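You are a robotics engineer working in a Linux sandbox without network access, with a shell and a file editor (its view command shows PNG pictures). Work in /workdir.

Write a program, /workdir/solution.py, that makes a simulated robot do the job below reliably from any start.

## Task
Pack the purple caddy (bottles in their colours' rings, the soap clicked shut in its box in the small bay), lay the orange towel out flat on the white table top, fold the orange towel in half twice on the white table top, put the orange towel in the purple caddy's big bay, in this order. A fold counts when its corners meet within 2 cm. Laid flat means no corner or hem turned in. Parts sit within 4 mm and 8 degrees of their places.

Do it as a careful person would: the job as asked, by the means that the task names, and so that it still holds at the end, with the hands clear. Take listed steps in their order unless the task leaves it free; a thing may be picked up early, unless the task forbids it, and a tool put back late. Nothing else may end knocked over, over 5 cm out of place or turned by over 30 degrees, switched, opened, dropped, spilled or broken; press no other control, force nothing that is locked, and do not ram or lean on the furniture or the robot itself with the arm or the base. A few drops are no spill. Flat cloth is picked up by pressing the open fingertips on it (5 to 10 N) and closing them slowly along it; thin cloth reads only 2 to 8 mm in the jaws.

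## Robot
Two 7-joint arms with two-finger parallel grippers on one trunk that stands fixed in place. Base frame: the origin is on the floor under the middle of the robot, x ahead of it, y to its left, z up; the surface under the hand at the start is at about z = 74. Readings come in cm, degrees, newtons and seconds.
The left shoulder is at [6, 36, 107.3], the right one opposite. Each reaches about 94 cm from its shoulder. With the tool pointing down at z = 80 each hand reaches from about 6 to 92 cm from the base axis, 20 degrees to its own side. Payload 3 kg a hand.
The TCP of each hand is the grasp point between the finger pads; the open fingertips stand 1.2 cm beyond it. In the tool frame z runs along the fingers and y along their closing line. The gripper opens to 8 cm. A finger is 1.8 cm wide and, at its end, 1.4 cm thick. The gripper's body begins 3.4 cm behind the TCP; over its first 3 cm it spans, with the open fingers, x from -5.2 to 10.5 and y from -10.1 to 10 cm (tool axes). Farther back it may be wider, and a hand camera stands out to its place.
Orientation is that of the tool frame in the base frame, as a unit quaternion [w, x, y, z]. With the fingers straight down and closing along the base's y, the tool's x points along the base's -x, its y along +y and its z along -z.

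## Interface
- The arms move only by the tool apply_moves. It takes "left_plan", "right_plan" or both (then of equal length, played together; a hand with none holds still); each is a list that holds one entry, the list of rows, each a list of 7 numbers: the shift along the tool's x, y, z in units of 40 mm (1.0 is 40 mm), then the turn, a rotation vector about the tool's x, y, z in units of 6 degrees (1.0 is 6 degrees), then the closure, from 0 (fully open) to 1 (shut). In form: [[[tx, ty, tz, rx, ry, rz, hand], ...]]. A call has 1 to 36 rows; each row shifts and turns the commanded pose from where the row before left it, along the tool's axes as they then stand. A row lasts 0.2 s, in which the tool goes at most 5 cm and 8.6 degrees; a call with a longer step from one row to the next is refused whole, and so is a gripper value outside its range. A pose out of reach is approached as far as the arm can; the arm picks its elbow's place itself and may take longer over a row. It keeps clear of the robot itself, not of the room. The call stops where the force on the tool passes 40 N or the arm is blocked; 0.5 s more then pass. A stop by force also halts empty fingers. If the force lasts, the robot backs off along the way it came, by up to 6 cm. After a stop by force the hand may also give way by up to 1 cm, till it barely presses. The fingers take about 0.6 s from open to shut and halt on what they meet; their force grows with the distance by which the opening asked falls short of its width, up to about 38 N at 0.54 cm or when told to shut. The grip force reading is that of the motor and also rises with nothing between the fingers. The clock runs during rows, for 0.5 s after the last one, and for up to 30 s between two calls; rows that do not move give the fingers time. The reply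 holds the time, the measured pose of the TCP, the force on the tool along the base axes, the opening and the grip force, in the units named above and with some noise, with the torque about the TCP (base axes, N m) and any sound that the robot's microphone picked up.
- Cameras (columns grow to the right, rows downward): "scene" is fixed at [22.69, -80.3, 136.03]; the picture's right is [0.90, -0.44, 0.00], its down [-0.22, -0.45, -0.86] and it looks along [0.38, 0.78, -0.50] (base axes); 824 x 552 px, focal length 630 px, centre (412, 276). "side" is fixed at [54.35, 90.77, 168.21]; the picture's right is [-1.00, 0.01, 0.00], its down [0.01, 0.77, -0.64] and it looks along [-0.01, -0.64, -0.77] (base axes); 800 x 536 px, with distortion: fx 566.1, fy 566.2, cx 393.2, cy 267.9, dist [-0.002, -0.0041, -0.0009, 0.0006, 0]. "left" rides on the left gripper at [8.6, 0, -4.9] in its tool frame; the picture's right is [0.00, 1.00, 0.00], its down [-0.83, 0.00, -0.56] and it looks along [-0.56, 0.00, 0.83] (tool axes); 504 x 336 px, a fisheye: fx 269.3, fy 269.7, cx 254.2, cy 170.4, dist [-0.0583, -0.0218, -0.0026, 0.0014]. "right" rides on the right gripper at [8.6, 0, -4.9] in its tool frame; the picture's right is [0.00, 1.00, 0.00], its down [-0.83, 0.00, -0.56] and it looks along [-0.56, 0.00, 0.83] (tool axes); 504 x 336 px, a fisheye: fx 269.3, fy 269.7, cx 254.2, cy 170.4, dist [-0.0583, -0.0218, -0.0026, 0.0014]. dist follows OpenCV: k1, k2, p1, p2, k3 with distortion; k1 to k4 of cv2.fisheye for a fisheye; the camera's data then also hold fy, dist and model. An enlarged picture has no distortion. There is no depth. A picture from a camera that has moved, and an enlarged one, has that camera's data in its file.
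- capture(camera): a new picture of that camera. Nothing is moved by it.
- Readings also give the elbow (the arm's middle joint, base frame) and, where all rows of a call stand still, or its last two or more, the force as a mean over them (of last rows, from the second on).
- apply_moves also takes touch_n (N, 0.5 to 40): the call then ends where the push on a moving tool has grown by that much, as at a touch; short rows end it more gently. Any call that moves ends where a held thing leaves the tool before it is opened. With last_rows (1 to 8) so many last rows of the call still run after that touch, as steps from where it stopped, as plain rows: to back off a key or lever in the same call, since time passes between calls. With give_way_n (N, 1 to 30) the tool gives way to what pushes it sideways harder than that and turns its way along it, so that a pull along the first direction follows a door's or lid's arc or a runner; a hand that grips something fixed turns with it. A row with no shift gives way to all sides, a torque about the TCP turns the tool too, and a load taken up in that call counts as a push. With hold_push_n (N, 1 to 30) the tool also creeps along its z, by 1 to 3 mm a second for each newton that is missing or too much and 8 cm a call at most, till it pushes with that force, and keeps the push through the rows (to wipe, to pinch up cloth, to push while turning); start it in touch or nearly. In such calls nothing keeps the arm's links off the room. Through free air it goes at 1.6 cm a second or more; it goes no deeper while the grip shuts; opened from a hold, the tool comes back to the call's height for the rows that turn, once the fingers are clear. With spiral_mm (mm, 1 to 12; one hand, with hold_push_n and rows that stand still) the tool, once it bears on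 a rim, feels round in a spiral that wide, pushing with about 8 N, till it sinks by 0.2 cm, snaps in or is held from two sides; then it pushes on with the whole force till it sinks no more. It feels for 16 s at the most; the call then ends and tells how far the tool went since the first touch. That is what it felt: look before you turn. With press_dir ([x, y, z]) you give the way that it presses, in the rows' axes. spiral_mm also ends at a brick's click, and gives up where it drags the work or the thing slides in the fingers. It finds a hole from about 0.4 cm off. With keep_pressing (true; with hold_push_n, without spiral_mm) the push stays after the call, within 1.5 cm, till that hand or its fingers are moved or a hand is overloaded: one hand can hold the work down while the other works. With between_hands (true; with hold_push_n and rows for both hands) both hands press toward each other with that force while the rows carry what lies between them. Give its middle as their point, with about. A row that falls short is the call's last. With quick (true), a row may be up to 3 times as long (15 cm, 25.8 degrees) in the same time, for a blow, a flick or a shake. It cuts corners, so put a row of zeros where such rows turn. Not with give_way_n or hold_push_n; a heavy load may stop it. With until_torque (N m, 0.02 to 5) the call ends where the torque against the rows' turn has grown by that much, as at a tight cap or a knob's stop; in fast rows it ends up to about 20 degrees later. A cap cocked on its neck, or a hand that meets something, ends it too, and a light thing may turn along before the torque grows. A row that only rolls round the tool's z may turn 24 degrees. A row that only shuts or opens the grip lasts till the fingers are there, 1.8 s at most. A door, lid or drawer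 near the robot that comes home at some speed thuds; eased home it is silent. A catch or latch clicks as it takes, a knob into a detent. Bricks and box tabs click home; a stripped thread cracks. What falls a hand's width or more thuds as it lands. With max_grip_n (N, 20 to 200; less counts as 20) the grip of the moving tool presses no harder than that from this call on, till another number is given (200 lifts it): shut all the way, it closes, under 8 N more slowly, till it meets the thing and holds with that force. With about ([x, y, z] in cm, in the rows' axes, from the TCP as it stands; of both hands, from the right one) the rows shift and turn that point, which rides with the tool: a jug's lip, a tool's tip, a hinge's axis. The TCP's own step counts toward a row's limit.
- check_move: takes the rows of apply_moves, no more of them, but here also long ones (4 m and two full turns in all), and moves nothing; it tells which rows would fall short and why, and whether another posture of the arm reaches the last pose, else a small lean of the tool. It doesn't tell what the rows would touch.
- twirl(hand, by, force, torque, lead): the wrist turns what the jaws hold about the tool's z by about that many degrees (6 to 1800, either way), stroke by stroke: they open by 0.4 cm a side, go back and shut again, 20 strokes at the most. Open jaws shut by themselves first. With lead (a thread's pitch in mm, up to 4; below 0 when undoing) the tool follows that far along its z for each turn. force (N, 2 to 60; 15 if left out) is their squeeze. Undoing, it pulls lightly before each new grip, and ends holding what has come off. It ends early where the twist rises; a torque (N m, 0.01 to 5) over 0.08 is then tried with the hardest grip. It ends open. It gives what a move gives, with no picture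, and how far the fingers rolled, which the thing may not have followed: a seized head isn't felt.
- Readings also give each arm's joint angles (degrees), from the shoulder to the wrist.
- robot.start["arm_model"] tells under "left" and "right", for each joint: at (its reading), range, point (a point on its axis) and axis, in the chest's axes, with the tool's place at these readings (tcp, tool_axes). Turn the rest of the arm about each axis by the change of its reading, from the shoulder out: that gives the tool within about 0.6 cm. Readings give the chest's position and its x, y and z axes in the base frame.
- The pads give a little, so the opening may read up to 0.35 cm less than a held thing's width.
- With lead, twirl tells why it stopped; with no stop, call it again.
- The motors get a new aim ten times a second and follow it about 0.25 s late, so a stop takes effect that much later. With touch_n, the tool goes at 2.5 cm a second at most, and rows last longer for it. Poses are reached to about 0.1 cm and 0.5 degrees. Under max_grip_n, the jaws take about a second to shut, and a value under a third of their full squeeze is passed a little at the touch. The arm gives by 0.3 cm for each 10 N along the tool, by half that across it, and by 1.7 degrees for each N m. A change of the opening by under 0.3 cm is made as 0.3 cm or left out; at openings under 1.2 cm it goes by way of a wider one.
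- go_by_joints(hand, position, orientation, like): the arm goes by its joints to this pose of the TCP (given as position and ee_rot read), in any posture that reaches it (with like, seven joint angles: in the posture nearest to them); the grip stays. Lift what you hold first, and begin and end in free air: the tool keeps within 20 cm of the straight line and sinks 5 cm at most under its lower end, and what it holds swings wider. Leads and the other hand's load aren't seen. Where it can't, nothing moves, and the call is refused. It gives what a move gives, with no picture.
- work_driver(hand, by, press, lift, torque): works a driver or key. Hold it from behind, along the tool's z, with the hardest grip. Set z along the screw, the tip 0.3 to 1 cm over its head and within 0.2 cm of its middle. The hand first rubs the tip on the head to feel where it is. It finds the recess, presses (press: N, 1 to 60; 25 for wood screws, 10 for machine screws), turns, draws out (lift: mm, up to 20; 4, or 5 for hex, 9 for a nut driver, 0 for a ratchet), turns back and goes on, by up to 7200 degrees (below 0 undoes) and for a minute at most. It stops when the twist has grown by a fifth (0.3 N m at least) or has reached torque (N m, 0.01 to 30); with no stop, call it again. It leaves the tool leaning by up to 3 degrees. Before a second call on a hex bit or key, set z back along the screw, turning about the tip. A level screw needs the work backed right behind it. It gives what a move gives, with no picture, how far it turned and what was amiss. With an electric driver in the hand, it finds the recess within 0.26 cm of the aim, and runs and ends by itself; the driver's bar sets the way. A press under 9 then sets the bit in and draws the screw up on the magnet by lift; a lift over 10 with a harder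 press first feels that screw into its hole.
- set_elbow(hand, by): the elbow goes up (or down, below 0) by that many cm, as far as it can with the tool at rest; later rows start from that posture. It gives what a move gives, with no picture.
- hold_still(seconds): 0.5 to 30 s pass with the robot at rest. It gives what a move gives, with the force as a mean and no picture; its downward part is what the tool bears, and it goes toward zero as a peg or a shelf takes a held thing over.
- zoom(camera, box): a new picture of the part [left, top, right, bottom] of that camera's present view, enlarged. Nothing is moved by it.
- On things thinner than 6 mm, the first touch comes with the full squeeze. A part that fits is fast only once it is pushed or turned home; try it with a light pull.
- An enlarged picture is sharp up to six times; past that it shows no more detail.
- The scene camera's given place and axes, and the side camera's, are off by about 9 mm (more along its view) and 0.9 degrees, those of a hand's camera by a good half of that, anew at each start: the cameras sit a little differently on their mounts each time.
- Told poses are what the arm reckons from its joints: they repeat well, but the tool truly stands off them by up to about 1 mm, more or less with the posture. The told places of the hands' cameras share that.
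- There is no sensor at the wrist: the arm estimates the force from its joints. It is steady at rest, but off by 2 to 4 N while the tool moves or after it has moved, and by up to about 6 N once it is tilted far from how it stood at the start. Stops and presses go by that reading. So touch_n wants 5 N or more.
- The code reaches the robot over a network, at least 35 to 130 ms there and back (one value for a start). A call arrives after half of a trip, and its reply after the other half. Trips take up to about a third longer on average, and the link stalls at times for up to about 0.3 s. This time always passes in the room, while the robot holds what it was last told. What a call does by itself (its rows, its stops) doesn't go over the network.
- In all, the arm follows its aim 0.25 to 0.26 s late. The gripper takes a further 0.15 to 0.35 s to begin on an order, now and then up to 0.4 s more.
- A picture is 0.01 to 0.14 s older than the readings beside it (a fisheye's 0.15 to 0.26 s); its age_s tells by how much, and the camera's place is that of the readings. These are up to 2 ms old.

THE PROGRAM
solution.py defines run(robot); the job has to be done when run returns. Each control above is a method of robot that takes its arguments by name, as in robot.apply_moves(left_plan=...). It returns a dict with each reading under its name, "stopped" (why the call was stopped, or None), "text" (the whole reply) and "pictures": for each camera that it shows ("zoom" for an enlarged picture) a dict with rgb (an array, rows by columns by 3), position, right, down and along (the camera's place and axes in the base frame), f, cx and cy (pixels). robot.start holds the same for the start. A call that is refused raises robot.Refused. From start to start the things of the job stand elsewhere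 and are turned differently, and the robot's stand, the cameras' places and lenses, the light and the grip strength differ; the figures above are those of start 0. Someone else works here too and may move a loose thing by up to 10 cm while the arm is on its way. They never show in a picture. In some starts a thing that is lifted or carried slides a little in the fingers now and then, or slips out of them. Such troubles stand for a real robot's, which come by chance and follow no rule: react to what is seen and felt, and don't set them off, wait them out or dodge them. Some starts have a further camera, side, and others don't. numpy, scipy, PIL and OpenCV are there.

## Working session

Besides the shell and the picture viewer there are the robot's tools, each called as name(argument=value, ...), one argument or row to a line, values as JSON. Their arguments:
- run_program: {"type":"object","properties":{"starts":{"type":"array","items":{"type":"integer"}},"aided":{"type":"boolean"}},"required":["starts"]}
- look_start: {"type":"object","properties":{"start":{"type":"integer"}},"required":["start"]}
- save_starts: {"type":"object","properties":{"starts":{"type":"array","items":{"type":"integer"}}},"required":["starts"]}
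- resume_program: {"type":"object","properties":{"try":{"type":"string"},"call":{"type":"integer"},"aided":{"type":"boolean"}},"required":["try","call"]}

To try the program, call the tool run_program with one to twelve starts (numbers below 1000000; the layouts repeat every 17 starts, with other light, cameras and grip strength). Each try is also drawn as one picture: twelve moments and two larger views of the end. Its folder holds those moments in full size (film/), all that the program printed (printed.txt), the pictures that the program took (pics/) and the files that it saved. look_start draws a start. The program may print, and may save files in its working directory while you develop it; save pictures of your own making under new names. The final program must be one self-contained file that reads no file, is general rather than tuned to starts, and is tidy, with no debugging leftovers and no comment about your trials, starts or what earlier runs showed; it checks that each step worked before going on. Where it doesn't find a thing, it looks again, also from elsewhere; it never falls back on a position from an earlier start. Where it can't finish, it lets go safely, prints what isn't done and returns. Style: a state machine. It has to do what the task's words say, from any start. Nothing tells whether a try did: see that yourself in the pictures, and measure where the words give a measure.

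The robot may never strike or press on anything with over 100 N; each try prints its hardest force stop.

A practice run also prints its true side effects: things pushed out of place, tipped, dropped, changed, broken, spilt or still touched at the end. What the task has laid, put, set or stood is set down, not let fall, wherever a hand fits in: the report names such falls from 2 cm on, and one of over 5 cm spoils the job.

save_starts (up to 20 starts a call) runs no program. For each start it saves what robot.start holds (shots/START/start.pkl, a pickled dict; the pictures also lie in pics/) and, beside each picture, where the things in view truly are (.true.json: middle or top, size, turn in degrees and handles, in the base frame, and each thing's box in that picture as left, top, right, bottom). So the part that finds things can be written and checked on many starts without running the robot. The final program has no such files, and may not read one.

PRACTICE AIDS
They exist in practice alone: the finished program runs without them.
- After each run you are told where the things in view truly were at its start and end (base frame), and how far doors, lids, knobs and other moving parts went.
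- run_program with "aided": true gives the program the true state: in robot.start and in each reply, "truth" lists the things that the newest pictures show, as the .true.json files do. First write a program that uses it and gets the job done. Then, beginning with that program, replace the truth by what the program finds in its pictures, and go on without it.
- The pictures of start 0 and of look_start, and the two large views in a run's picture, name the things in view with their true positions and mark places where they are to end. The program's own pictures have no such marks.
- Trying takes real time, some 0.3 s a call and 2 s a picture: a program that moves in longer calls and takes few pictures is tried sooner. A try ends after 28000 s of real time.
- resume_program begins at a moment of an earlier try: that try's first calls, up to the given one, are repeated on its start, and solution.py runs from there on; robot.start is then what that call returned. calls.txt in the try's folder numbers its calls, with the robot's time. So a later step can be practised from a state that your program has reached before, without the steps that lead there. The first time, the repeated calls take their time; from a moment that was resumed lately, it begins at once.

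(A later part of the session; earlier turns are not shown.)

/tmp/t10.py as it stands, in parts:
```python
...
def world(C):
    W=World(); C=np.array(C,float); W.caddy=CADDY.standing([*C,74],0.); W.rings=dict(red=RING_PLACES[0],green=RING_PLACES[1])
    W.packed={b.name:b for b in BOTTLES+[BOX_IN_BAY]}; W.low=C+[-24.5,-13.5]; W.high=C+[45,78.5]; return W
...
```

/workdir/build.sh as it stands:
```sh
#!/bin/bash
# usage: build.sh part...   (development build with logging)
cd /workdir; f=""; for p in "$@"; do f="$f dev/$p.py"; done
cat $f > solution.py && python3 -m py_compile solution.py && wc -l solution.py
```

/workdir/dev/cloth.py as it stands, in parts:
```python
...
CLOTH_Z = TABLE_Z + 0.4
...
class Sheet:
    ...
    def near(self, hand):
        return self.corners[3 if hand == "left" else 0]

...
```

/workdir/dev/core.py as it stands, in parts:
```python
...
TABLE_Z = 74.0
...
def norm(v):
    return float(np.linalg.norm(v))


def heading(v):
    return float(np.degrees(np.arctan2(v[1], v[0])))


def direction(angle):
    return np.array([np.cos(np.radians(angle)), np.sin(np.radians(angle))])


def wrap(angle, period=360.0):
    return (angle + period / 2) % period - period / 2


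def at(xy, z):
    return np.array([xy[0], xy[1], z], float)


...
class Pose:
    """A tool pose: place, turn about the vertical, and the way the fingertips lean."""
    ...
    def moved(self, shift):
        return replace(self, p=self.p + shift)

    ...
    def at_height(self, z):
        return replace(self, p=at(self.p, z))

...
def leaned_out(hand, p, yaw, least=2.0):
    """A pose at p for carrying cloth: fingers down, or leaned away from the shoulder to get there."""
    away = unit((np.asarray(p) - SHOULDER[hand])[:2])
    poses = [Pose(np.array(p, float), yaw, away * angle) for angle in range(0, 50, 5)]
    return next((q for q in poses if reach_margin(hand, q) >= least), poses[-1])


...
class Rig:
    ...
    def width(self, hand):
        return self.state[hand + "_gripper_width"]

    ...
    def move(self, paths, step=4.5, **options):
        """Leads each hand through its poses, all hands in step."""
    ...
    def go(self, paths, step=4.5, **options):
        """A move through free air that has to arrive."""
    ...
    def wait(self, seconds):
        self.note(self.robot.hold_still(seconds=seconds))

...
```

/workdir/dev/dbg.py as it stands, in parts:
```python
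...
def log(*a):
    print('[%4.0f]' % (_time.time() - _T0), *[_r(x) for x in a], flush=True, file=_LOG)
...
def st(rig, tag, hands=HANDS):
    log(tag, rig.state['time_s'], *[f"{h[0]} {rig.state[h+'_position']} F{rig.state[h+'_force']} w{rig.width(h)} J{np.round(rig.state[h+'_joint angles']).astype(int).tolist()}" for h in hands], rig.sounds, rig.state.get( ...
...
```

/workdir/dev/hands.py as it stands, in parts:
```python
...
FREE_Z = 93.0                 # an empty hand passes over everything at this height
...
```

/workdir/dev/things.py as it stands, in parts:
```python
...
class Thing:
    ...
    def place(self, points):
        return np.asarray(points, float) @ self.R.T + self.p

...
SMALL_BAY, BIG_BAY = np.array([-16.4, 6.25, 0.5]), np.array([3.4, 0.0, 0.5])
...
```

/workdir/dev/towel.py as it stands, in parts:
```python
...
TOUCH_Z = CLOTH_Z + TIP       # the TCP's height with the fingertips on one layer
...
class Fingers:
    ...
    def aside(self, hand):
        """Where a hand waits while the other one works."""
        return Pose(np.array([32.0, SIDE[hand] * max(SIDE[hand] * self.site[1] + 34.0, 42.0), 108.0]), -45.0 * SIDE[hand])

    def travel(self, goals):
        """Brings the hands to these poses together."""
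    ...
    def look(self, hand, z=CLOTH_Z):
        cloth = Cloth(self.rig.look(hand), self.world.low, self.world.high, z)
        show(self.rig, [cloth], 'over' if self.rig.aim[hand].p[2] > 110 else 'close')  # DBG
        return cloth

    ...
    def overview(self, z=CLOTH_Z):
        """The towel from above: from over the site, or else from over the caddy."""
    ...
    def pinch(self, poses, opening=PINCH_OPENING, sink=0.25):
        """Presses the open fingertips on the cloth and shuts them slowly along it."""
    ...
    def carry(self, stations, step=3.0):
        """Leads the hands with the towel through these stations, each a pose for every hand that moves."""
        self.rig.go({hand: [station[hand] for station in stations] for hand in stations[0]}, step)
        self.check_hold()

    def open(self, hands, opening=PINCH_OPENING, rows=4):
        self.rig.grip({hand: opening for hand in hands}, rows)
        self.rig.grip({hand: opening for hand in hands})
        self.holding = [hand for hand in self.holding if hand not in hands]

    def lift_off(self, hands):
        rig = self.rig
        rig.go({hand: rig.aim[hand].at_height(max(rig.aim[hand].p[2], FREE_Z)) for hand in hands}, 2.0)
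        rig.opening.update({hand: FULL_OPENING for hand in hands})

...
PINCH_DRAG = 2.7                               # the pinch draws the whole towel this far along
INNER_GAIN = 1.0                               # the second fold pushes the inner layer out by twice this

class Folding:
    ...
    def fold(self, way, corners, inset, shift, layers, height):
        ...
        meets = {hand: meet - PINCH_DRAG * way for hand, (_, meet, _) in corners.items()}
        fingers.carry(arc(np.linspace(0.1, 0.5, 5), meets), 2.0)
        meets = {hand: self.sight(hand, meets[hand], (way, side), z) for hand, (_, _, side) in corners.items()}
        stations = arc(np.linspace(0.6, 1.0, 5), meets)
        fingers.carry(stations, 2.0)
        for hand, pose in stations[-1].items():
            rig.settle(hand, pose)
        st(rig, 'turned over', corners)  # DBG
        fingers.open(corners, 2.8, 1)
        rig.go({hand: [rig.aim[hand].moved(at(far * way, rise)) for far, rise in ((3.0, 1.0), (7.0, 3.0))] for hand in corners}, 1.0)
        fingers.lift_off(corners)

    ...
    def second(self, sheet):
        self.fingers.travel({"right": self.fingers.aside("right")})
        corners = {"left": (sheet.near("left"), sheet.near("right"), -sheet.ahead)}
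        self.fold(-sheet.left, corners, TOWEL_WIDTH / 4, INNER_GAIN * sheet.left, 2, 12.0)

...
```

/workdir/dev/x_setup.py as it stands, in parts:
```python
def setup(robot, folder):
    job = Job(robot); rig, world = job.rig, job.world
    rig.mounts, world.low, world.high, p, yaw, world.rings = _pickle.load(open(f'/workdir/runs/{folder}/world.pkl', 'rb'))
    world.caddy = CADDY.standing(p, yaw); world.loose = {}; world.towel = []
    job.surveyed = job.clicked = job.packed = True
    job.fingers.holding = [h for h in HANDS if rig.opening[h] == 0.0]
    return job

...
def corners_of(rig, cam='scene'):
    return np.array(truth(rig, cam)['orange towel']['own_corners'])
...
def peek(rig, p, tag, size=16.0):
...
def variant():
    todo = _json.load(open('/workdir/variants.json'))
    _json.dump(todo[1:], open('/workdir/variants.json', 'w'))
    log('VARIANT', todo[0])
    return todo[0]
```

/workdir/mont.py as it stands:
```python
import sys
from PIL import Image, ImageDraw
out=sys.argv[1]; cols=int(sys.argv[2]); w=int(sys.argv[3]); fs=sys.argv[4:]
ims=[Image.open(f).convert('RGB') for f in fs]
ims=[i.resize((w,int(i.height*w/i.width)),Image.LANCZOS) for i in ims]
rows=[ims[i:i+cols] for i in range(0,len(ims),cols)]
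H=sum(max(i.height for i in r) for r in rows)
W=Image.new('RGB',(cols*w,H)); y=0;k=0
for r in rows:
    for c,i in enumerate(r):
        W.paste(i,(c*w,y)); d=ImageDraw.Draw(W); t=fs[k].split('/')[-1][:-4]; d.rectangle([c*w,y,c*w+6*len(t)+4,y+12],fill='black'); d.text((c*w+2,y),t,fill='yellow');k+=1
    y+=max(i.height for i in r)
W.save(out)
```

```bash
cd /workdir; python3 - <<'E'
import re
s=open('dev/towel.py').read()
s=s.replace('''        fingers.open(corners, 2.8, 1)
        rig.go({hand: [rig.aim[hand].moved(at(far * way, rise)) for far, rise in ((3.0, 1.0), (7.0, 3.0))] for hand in corners}, 1.0)
''','''        fingers.open(corners, 4.0, 1)
        rig.go({hand: [rig.aim[hand].moved(at(far * way, rise)) for far, rise in UNROLLING] for hand in corners}, 0.4)
''')
s=s.replace('''INNER_GAIN = 1.0 ''','''UNROLLING = ((3.5, 0.5), (9.0, 1.5))           # way and rise of the opened fingers that sweep the hem flat
INNER_GAIN = 1.0 ''')
s=s.replace("TOWEL_WIDTH / 4, INNER_GAIN * sheet.left, 2, 12.0)","TOWEL_WIDTH / 4, 1.5 * sheet.left, 2, 12.0)")
open('dev/towel.py','w').write(s)
E
cat > dev/x_stow.py <<'E'

def spread(t):
    return max(norm((a - b)[:2]) for a in t for b in t)

def run(robot):
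    V = variant()
    job = setup(robot, V.get('world', '041_start10')); rig, sp, f, fo = job.rig, job.spreading, job.fingers, job.folding
    if V.get('fold', 1):
        fo.second(f.look('left', CLOTH_Z + 0.5).sheet())
    sheet = f.overview(CLOTH_Z + 1.0).sheet()
    t0 = corners_of(rig); log('packet', t0 - at(t0.mean(axis=0), 74), spread(t0), sheet.sides)
    hand, caddy = 'right', job.world.caddy
    bay, yaw = caddy.place(BIG_BAY)[:2], wrap(caddy.yaw, 180.0)
    a, b = V['a'], V['b']
    pose = Pose(at(sheet.near('right') + a * sheet.left + b * sheet.ahead, TOUCH_Z), heading(sheet.left) + V.get('spin', 0.0))
    f.travel({"left": f.aside("left")})
    f.travel({hand: pose.at_height(FREE_Z)})
    f.pinch({hand: pose}, V.get('W', 8.0), V.get('sink', 0.25))
    jaws = rig.width(hand)
    see = (lambda tag: peek(rig, rig.aim[hand].p - [0, 0, 7], tag, 22.0)) if V.get('see') else (lambda tag: None)
    see('pinched')
    path = [leaned_out(hand, at(bay + along * direction(yaw) + across * direction(yaw + 90.0), TABLE_Z + z), yaw + V.get('spin', 0.0), 1.0)
            for along, across, z in V['path']]
    lift = rig.aim[hand].moved(at(V.get('back', 0.) * sheet.left, 0)).at_height(path[0].p[2])
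    f.carry([{hand: lift}], 1.5); see('lifted')
    f.carry([{hand: path[0]}], 2.0); rig.wait(1.0); see('over')
    if V.get('see'):
        for q in path[1:-1]:
            f.carry([{hand: q}], 1.0); see('lay')
    else:
        f.carry([{hand: q} for q in path[1:-1]], 1.0)
    rig.move({hand: path[-1]}, 0.4, touch_n=6.0)
    st(rig, 'in the bay', [hand]); see('down')
    t1 = corners_of(rig)
    f.open([hand], V.get('W', 8.0), V.get('rows', 4)); see('open')
    f.lift_off([hand])
    f.travel({hand: Pose(at(bay + [4, 0], 105.), 0.0, np.array([-17.0, 0.0]))})
    v = rig.look(hand); cv2.imwrite('end.png', v.rgb[..., ::-1] if hasattr(v, 'rgb') else v.image[..., ::-1])
    peek(rig, at(bay, 76), 'end', 22.0)
    t = corners_of(rig)
    log('RESULT', V, 'jaws', jaws, 'before', spread(t0), 'held', spread(t1), 'after', spread(t), t - at(t.mean(axis=0), 74.5), 'at', t.mean(axis=0)[:2] - bay)
E
sed -n 1,60p dev/view.py; ./build.sh core view things plan world hands survey packing cloth towel dbg job x_setup x_stow
```

```text
# ---------------------------------------------------------------- pictures

# colour: middle hue, spread of hue, least saturation
COLOURS = {"orange": (27, 11, 0.36), "pink": (333, 23, 0.17), "yellow": (52, 13, 0.22),
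           "purple": (257, 25, 0.17), "green": (170, 22, 0.25), "red": (3, 12, 0.38)}


class View:
    """One picture with its camera. `mount` corrects the camera's told place and axes;
    `opening` is that of the fingers which stand in a hand's picture."""

    def __init__(self, picture, mount=np.zeros(6), opening=None):
        self.opening = opening
        self.focal = np.array([picture["f"], picture.get("fy", picture["f"])], float)
        self.centre = np.array([picture["cx"], picture["cy"]], float)
        self.fisheye = np.array(picture["dist"][:4]) if picture.get("model") == "fisheye" else None
        axes = np.array([picture["right"], picture["down"], picture["along"]], float).T
        self.told = np.array(picture["position"], float), Rotation.from_matrix(axes).as_matrix()
        self.remount(mount)
        smooth = cv2.GaussianBlur(picture["rgb"].astype(np.float32), (0, 0), 0.7)
        self.rgb = smooth / self.tint(picture["rgb"]).astype(np.float32)

    def remount(self, mount):
        self.p = self.told[0] + self.told[1] @ mount[:3]
        self.R = self.told[1] @ turn(mount[3:])

    @staticmethod
    def tint(rgb):
        """The colour cast of the picture's bright greys, which are mostly the table."""
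        pixels = cv2.blur(rgb, (5, 5))[::3, ::3].reshape(-1, 3).astype(float)
        top = pixels.max(axis=1)
        grey = pixels[(np.ptp(pixels, axis=1) < 0.22 * top) & (top < 250) & (top > 40)]
        if len(grey) < 50:
            return np.ones(3)
        grey = grey[grey.sum(axis=1) >= np.median(grey.sum(axis=1))]
        return np.median(grey / grey.mean(axis=1, keepdims=True), axis=0)

    def local(self, points):
        return (np.asarray(points, float) - self.p) @ self.R

    def project(self, points):
        """The pixels of these points of the room, and which of them are in sight."""
        local = self.local(points)
        slopes = local[..., :2] / np.maximum(local[..., 2:], 1e-3)
        seen = local[..., 2] > 1.0
        if self.opening is not None:
            between_fingers = (abs(slopes[..., 0]) < (self.opening - 1.2) / 19.0) & (slopes[..., 1] < 0.5)
            seen &= between_fingers | (slopes[..., 1] < 0.28)
        if self.fisheye is not None:
            radius = np.maximum(np.linalg.norm(slopes, axis=-1, keepdims=True), 1e-9)
            angle = np.arctan(radius)
            slopes = slopes / radius * angle * np.polyval(np.r_[self.fisheye[::-1], 1.0], angle ** 2)
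            seen &= angle[..., 0] < 1.0
        pixels = slopes * self.focal + self.centre
        return pixels, seen & ((pixels > 1.0) & (pixels < np.array(self.rgb.shape[1::-1]) - 2.0)).all(axis=-1)


class Chart:
2349 solution.py
```

```bash
cd /workdir; sed -i "s/v.rgb\[..., ::-1\] if hasattr(v, 'rgb') else v.image\[..., ::-1\]/v.rgb[..., ::-1]/" dev/x_stow.py; ./build.sh core view things plan world hands survey packing cloth towel dbg job x_setup x_stow; cat > variants.json <<'E'
[{"a":11.6,"b":6.9,"see":1,"rows":3,"path":[[-1.5,5.5,18],[-1.5,5.5,11],[-1,4,9],[0,1.5,6.5],[1,0,3.5]]},
 {"a":6,"b":6.9,"see":1,"path":[[11,0,28],[11,0,20],[7,0,16.5],[2,0,12],[-2.5,0,7],[-4,0,3.5]]}]
E
```

```text
2349 solution.py
```

resume_program(
  try="041_start10",
  call=309,
  aided=true,
)

```text
start 10: the program ran to its end; ended at 721 s after 71 calls; force stops 0; side effects: none; picture: runs/057_start10/film.png
truly, at the start (base frame, cm): soap box middle [36.3, 16.4, 75.8], turned 89.0 degrees; soap bar middle [48.9, 10.4, 75.7], turned -120.0 degrees; shampoo bottle middle [27.6, 19.6, 79.5], turned 165.0 degrees; rinse bottle middle [61.0, 9.2, 79.5], turned -73.0 degrees; soap box lid middle [33.1, 4.7, 75.3], turned -167.0 degrees; orange towel middle [50.8, -20.5, 76.6], its own corners [[43.9, -11.3, 74.8], [51.8, -19.5, 74.3], [60.9, -31.7, 74.3], [45.8, -13.0, 78.8]], 22% lying open; white table top top [58.5, -17.5, 74.0], turned -90.0 degrees; purple caddy's big bay top [51.4, -50.0, 74.5], turned -90.0 degrees; bath caddy middle [48.0, -50.0, 76.9], turned -90.0 degrees; floor fan vanes middle [58.8, 51.9, 99.0], turned to 0.0 degrees (shut 0.0, open 180.0)
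truly, at the end (base frame, cm): soap box middle [31.6, -43.8, 76.3], turned -90.0 degrees; shampoo bottle middle [31.7, -51.7, 80.0], turned 156.0 degrees; rinse bottle middle [31.5, -58.2, 80.0], turned -152.0 degrees; soap box lid middle [31.6, -43.8, 78.9], turned 90.0 degrees; orange towel middle [50.9, -48.2, 76.1], its own corners [[39.7, -43.6, 75.8], [40.9, -43.3, 76.5], [40.5, -42.3, 74.9], [40.4, -42.7, 75.7]], 24% lying open; white table top top [58.5, -17.5, 74.0], turned -90.0 degrees; purple caddy's big bay top [51.4, -50.0, 74.5], turned -90.0 degrees; floor fan vanes middle [58.8, 51.9, 99.0], turned to 0.0 degrees (shut 0.0, open 180.0); bath caddy middle [48.0, -50.0, 76.9], turned -90.0 degrees
truly, parts that move: floor fan vanes turns from 0 (shut) to 180 (open) degrees: 0 at the start, 0 to 0 on the way, 0 at the end
[ WARN:0@161.437] global loadsave.cpp:1063 imwrite_ Unsupported depth image for selected encoder is fallbacked to CV_8U.
```

resume_program(
  try="041_start10",
  call=309,
  aided=true,
)

```text
start 10: the program ran to its end; ended at 724 s after 73 calls; force stops 0; side effects: none; picture: runs/058_start10/film.png
truly, at the start (base frame, cm): soap box middle [36.3, 16.4, 75.8], turned 89.0 degrees; soap bar middle [48.9, 10.4, 75.7], turned -120.0 degrees; shampoo bottle middle [27.6, 19.6, 79.5], turned 165.0 degrees; rinse bottle middle [61.0, 9.2, 79.5], turned -73.0 degrees; soap box lid middle [33.1, 4.7, 75.3], turned -167.0 degrees; orange towel middle [50.8, -20.5, 76.6], its own corners [[43.9, -11.3, 74.8], [51.8, -19.5, 74.3], [60.9, -31.7, 74.3], [45.8, -13.0, 78.8]], 22% lying open; white table top top [58.5, -17.5, 74.0], turned -90.0 degrees; purple caddy's big bay top [51.4, -50.0,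 74.5], turned -90.0 degrees; bath caddy middle [48.0, -50.0, 76.9], turned -90.0 degrees; floor fan vanes middle [58.8, 51.9, 99.0], turned to 0.0 degrees (shut 0.0, open 180.0)
truly, at the end (base frame, cm): soap box middle [31.6, -43.8, 76.3], turned -90.0 degrees; shampoo bottle middle [31.7, -51.7, 80.0], turned 156.0 degrees; rinse bottle middle [31.5, -58.2, 80.0], turned -152.0 degrees; soap box lid middle [31.6, -43.8, 78.9], turned 90.0 degrees; orange towel middle [52.5, -49.8, 75.8], its own corners [[41.6, -43.6, 75.8], [50.0, -44.4, 78.3], [42.8, -42.5, 74.8], [42.6, -42.1, 76.1]], 26% lying open; white table top top [58.5, -17.5, 74.0], turned -90.0 degrees; purple caddy's big bay top [51.4, -50.0, 74.5], turned -90.0 degrees; floor fan vanes middle [58.8, 51.9, 99.0], turned to 0.0 degrees (shut 0.0, open 180.0); bath caddy middle [48.0, -50.0, 76.9], turned -90.0 degrees
truly, parts that move: floor fan vanes turns from 0 (shut) to 180 (open) degrees: 0 at the start, 0 to 0 on the way, 0 at the end
[ WARN:0@193.996] global loadsave.cpp:1063 imwrite_ Unsupported depth image for selected encoder is fallbacked to CV_8U.
```

```bash
cd /workdir; for r in 057 058; do sed -E 's/ J\[[^]]*\]//g; s/, /,/g' runs/${r}_start10/log.txt | grep -v "corner\|TRUE" | cut -c1-330; done; python3 mont.py /tmp/m.png 5 380 runs/057_start10/z*.png runs/057_start10/end.png runs/058_start10/z*.png runs/058_start10/end.png
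```

```text
[   0] VARIANT {'a': 11.6,'b': 6.9,'see': 1,'rows': 3,'path': [[-1.5,5.5,18],[-1.5,5.5,11],[-1,4,9],[0,1.5,6.5],[1,0,3.5]]}
[  11] pressed 635.4 l [53.76,14.78,75.8] F[-1.4,0.0,4.0] w6.51  None
[  22] pinched 641.8 l [53.82,14.69,75.94] F[-1.1,-0.6,1.1] w0.82  None
[  41] turned over 651.1 l [54.8,-18.63,77.82] F[0.3,0.4,3.0] w0.82  None
[  62] packet [[-0.0,-0.8,1.4],[0.5,0.4,2.0],[-0.1,0.4,0.3],[-0.4,0.0,1.0]] 1.3 [13.95,21.9,14.02,22.3]
[  72] pressed 685.6 r [54.15,-13.42,76.67] F[1.8,0.5,7.5] w8.0  None
[  85] pinched 692.0 r [54.27,-13.41,77.06] F[1.3,0.5,5.5] w1.76  None
[  87] pinched [31.99,42.01,108.02] [[48.5,-25.5,75.4],[48.6,-24.1,76.0],[48.3,-24.4,74.3],[48.0,-24.7,75.1]]
[  96] lifted [32.01,42.0,108.01] [[50.5,-24.8,85.5],[50.1,-23.6,86.8],[51.1,-23.7,83.1],[49.9,-23.9,84.7]]
[ 113] over [32.0,42.01,108.01] [[40.2,-39.9,84.4],[41.0,-39.3,86.1],[41.5,-40.6,81.8],[41.3,-39.4,83.5]]
[ 122] lay [31.99,42.01,108.02] [[40.2,-39.9,77.4],[41.0,-39.3,79.1],[41.5,-40.6,74.8],[41.3,-39.4,76.4]]
[ 127] lay [31.99,42.01,108.01] [[40.0,-41.2,76.1],[41.0,-41.0,77.5],[41.5,-40.6,74.8],[41.0,-40.6,75.3]]
[ 134] lay [32.0,42.01,108.01] [[40.1,-43.2,75.6],[41.2,-43.2,76.4],[41.2,-42.1,74.8],[40.9,-42.4,75.5]]
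[ 141] in the bay 708.7 r [52.2,-49.78,78.1] F[1.2,0.0,2.2] w1.64  stopped in row 9 (right hand): the force on the tool changed by as much as was asked; the 
[ 144] down [31.98,42.02,108.01] [[40.8,-43.5,75.8],[42.2,-43.5,76.5],[41.9,-42.4,74.9],[41.6,-42.8,75.7]]
[ 155] open [32.0,42.01,108.01] [[39.7,-43.6,75.8],[40.9,-43.3,76.5],[40.5,-42.3,74.9],[40.4,-42.7,75.7]]
[ 162] end [32.0,42.0,108.01] [[39.7,-43.6,75.8],[40.9,-43.3,76.5],[40.5,-42.3,74.9],[40.4,-42.7,75.7]]
[ 163] RESULT {'a': 11.6,'b': 6.9,'see': 1,'rows': 3,'path': [[-1.5,5.5,18],[-1.5,5.5,11],[-1,4,9],[0,1.5,6.5],[1,0,3.5]]} jaws 1.76 before 1.3 held 1.56 after 1.53 [[-0.67,-0.63,1.3],[0.52,-0.33,2.0],[0.12,0.67,0.4],[0.02,0.27,1.2]] at [-10.97,6.98]
[   0] VARIANT {'a': 6,'b': 6.9,'see': 1,'path': [[11,0,28],[11,0,20],[7,0,16.5],[2,0,12],[-2.5,0,7],[-4,0,3.5]]}
[  11] pressed 635.5 l [53.7,14.76,75.82] F[-1.8,0.1,3.9] w6.51  None
[  21] pinched 640.3 l [53.79,14.72,75.94] F[-0.6,0.3,1.4] w0.9  None
[  45] turned over 649.9 l [54.8,-18.62,77.84] F[0.2,-0.6,3.4] w0.9  None
[  64] packet [[-0.07,-2.25,1.7],[0.53,4.75,5.4],[-0.07,-1.05,0.3],[-0.38,-1.45,1.1]] 7.03 [13.89,23.28,14.08,23.84]
[  77] pressed 684.8 r [54.55,-20.42,76.94] F[2.6,0.6,5.9] w7.96  None
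[  93] pinched 691.9 r [54.46,-20.32,77.51] F[1.8,-0.5,3.0] w2.11  None
[  96] pinched [31.98,42.0,108.02] [[50.5,-25.5,75.4],[51.5,-17.9,76.9],[50.2,-24.7,74.3],[50.0,-24.9,75.4]]
[ 120] lifted [32.0,41.99,108.02] [[51.1,-25.9,98.8],[51.2,-18.3,100.9],[52.5,-25.3,96.0],[50.5,-25.1,97.2]]
[ 142] over [31.98,42.0,108.02] [[57.9,-45.3,99.7],[64.7,-46.8,100.2],[57.5,-47.0,95.8],[58.2,-45.2,97.0]]
[ 148] lay [31.98,42.0,108.02] [[57.9,-45.3,91.8],[64.7,-46.9,92.2],[57.5,-47.0,87.8],[58.2,-45.3,89.1]]
[ 154] lay [31.99,41.99,108.02] [[53.8,-45.3,88.3],[60.7,-46.9,88.7],[53.5,-47.0,84.4],[54.2,-45.2,85.6]]
[ 160] lay [31.98,41.99,108.02] [[48.9,-45.4,83.8],[55.8,-46.9,84.2],[48.5,-47.0,79.9],[49.2,-45.3,81.1]]
[ 167] lay [31.98,42.0,108.02] [[44.3,-45.4,78.8],[51.3,-47.0,79.2],[44.1,-47.1,75.0],[44.4,-45.6,76.0]]
[ 174] in the bay 713.4 r [47.6,-49.96,78.26] F[0.6,-0.7,3.9] w1.83  stopped in row 10 (right hand): the force on the tool changed by as much as was asked; the
[ 176] down [31.96,42.01,108.02] [[42.4,-46.3,76.4],[50.3,-47.2,77.1],[43.4,-45.4,74.8],[43.2,-44.7,75.5]]
[ 188] open [31.98,42.0,108.02] [[41.7,-43.7,76.2],[49.8,-44.4,78.1],[42.8,-42.5,74.8],[42.7,-42.1,76.0]]
[ 195] end [31.98,42.0,108.02] [[41.6,-43.6,75.8],[50.0,-44.4,78.3],[42.8,-42.5,74.8],[42.6,-42.1,76.1]]
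[ 196] RESULT {'a': 6,'b': 6.9,'see': 1,'path': [[11,0,28],[11,0,20],[7,0,16.5],[2,0,12],[-2.5,0,7],[-4,0,3.5]]} jaws 2.11 before 7.03 held 7.95 after 8.44 [[-2.65,-0.45,1.3],[5.75,-1.25,3.8],[-1.45,0.65,0.3],[-1.65,1.05,1.6]] at [-7.09,6.8]
```

View /tmp/m.png

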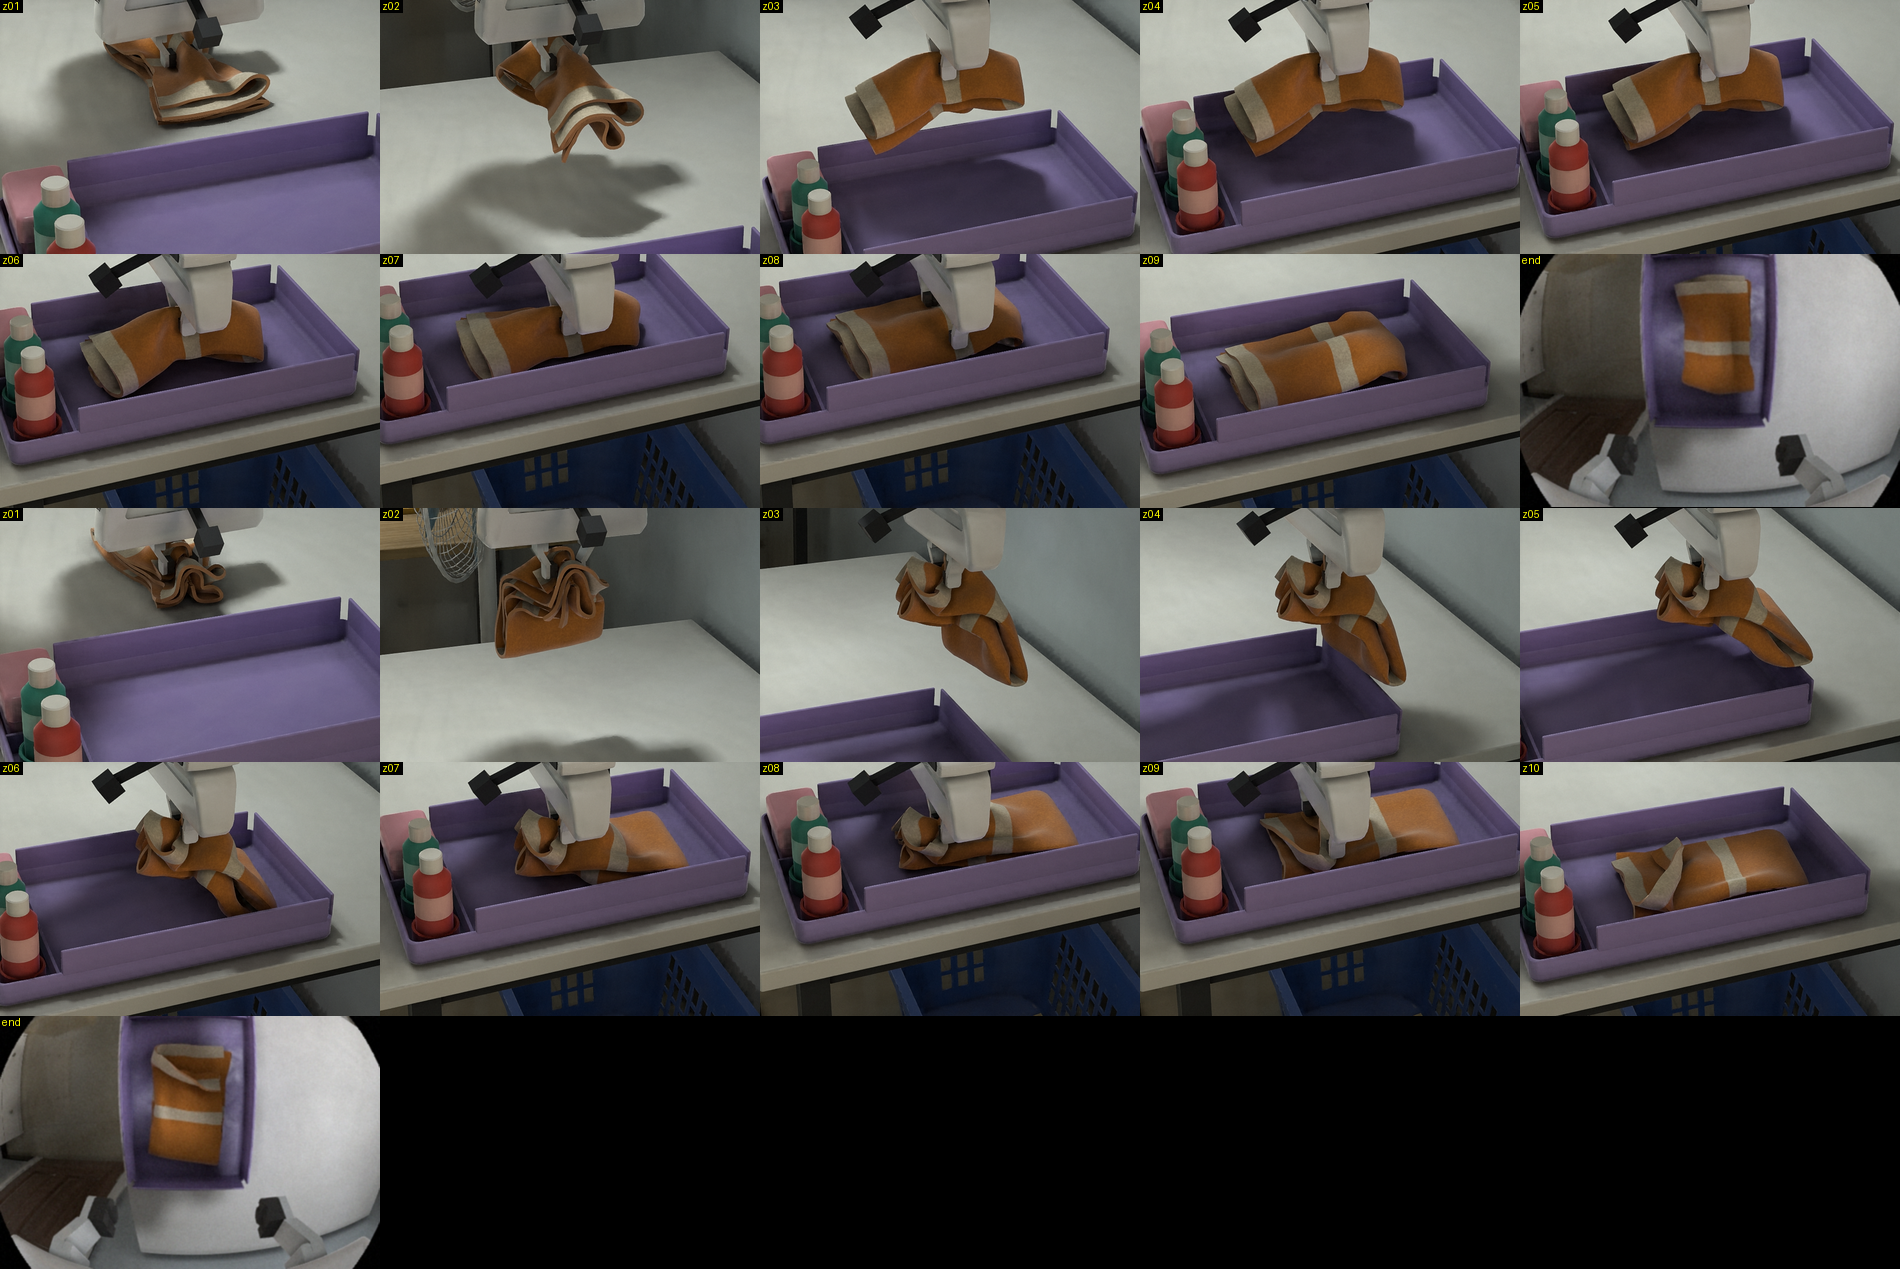

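```bash
cd /workdir; sed -n '305,345p' runs/058_start10/calls.txt | cut -c1-150; cat > dev/x_brush.py <<'E'

def spread(t):
    return max(norm((a - b)[:2]) for a in t for b in t)

def run(robot):
    V = variant()
    job = setup(robot, V.get('world', '041_start10')); rig, sp, f, fo = job.rig, job.spreading, job.fingers, job.folding
    t0 = corners_of(rig); log('packet', t0 - at(t0.mean(axis=0), 74), spread(t0))
    meet = t0[np.argmin(t0[:, 2]), :2] - 0.3
    hand, way = 'left', np.array([0., -1.])
    v = rig.look(hand); cv2.imwrite('before.png', v.rgb[..., ::-1].clip(0, 255).astype(np.uint8))
    pose = lambda far, z: Pose(at(meet + far * way + [V['inset'], 0.], z), rig.aim[hand].yaw)
    see = lambda tag: peek(rig, at(meet + [4, 4], 76), tag, 14.0)
    see('before')
    rig.opening[hand] = V.get('open', 0.0)
    rig.go({hand: [pose(-12, 86.), pose(-12, V['z'])]}, 2.0)
    for far in (-6, -3, 0, 3):
        rig.go({hand: pose(far, V['z'])}, V.get('step', 0.6)); see(str(far))
    f.lift_off([hand]); see('end')
    t = corners_of(rig)
    log('RESULT', V, 'after', spread(t), t - at(meet, 74))
E
./build.sh core view things plan world hands survey packing cloth towel dbg job x_setup x_brush; echo '[{"inset":1.8,"z":78.2}]' > variants.json
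```

```text
305 619.1 s go_by_joints
306 620.2 s hold_still
307 620.3 s capture
308 621.5 s hold_still
309 621.5 s capture
310 622.6 s hold_still
311 622.7 s capture
312 626.2 s apply_moves
313 629.2 s apply_moves
314 630.3 s hold_still
315 630.4 s capture
316 631.8 s apply_moves
317 634.8 s apply_moves
318 635.5 s apply_moves
319 638.5 s apply_moves
320 640.3 s apply_moves
321 643.7 s apply_moves
322 644.8 s hold_still
323 644.8 s capture
324 648.4 s apply_moves
325 649.1 s apply_moves
326 649.9 s apply_moves
327 651.1 s apply_moves
328 652.0 s apply_moves
329 657.2 s apply_moves
330 659.2 s apply_moves
331 664.4 s apply_moves
332 665.8 s go_by_joints
333 666.8 s hold_still
334 666.9 s capture
335 668.4 s hold_still
336 668.4 s capture
337 668.8 s capture
338 672.6 s apply_moves
339 674.0 s go_by_joints
340 678.6 s apply_moves
341 680.0 s go_by_joints
342 681.3 s apply_moves
343 684.0 s apply_moves
344 684.8 s apply_moves
345 689.4 s apply_moves
2329 solution.py
```

resume_program(
  try="058_start10",
  call=330,
  aided=true,
)

```text
start 10: the program ran to its end; ended at 675 s after 22 calls; force stops 0; side effects: none; picture: runs/059_start10/film.png
truly, at the start (base frame, cm): soap box middle [36.3, 16.4, 75.8], turned 89.0 degrees; soap bar middle [48.9, 10.4, 75.7], turned -120.0 degrees; shampoo bottle middle [27.6, 19.6, 79.5], turned 165.0 degrees; rinse bottle middle [61.0, 9.2, 79.5], turned -73.0 degrees; soap box lid middle [33.1, 4.7, 75.3], turned -167.0 degrees; orange towel middle [50.8, -20.5, 76.6], its own corners [[43.9, -11.3, 74.8], [51.8, -19.5, 74.3], [60.9, -31.7, 74.3], [45.8, -13.0, 78.8]], 22% lying open; white table top top [58.5, -17.5, 74.0], turned -90.0 degrees; purple caddy's big bay top [51.4, -50.0,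 74.5], turned -90.0 degrees; bath caddy middle [48.0, -50.0, 76.9], turned -90.0 degrees; floor fan vanes middle [58.8, 51.9, 99.0], turned to 0.0 degrees (shut 0.0, open 180.0)
truly, at the end (base frame, cm): soap box middle [31.6, -43.8, 76.3], turned -90.0 degrees; shampoo bottle middle [31.7, -51.7, 80.0], turned 156.0 degrees; rinse bottle middle [31.5, -58.2, 80.0], turned -152.0 degrees; soap box lid middle [31.6, -43.8, 78.9], turned 90.0 degrees; orange towel middle [54.2, -14.6, 75.2], its own corners [[48.2, -26.4, 75.4], [48.7, -25.2, 76.0], [48.1, -25.2, 74.3], [47.8, -25.6, 74.9]], 26% lying open; white table top top [58.5, -17.5, 74.0], turned -90.0 degrees; purple caddy's big bay top [51.4, -50.0, 74.5], turned -90.0 degrees; bath caddy middle [48.0, -50.0, 76.9], turned -90.0 degrees
truly, parts that move: floor fan vanes turns from 0 (shut) to 180 (open) degrees: 0 at the start, 0 to 0 on the way, 0 at the end
```

```bash
cd /workdir; for r in 059; do sed -E 's/ J\[[^]]*\]//g; s/, /,/g' runs/${r}_start10/log.txt | grep -v "corner\|TRUE" | cut -c1-330; done; python3 mont.py /tmp/m.png 4 420 runs/059_start10/before.png runs/059_start10/z*.png
```

```text
[  51] VARIANT {'inset': 1.8,'z': 78.2}
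[  52] packet [[-0.07,-2.25,1.7],[0.53,4.75,5.4],[-0.07,-1.05,0.3],[-0.38,-1.45,1.1]] 7.03
[  55] before [55.02,-27.57,93.09] [[48.1,-26.4,75.7],[48.7,-19.4,79.4],[48.1,-25.2,74.3],[47.8,-25.6,75.1]]
[  62] -6 [49.55,-19.44,78.26] [[48.2,-26.4,75.4],[48.7,-25.2,76.0],[48.1,-25.2,74.3],[47.8,-25.6,74.9]]
[  65] -3 [49.49,-22.48,78.27] [[48.2,-26.4,75.4],[48.7,-25.2,76.0],[48.1,-25.2,74.3],[47.8,-25.6,74.9]]
[  68] 0 [49.48,-25.46,78.21] [[48.2,-26.4,75.4],[48.7,-25.2,76.0],[48.1,-25.2,74.3],[47.8,-25.6,74.9]]
[  71] 3 [49.44,-28.42,78.26] [[48.2,-26.4,75.4],[48.7,-25.2,76.0],[48.1,-25.2,74.3],[47.8,-25.6,74.9]]
[  74] end [49.52,-28.48,93.01] [[48.2,-26.4,75.4],[48.7,-25.2,76.0],[48.1,-25.2,74.3],[47.8,-25.6,74.9]]
[  75] RESULT {'inset': 1.8,'z': 78.2} after 1.3 [[0.4,-0.9,1.4],[0.9,0.3,2.0],[0.3,0.3,0.3],[-0.0,-0.1,0.9]]
```

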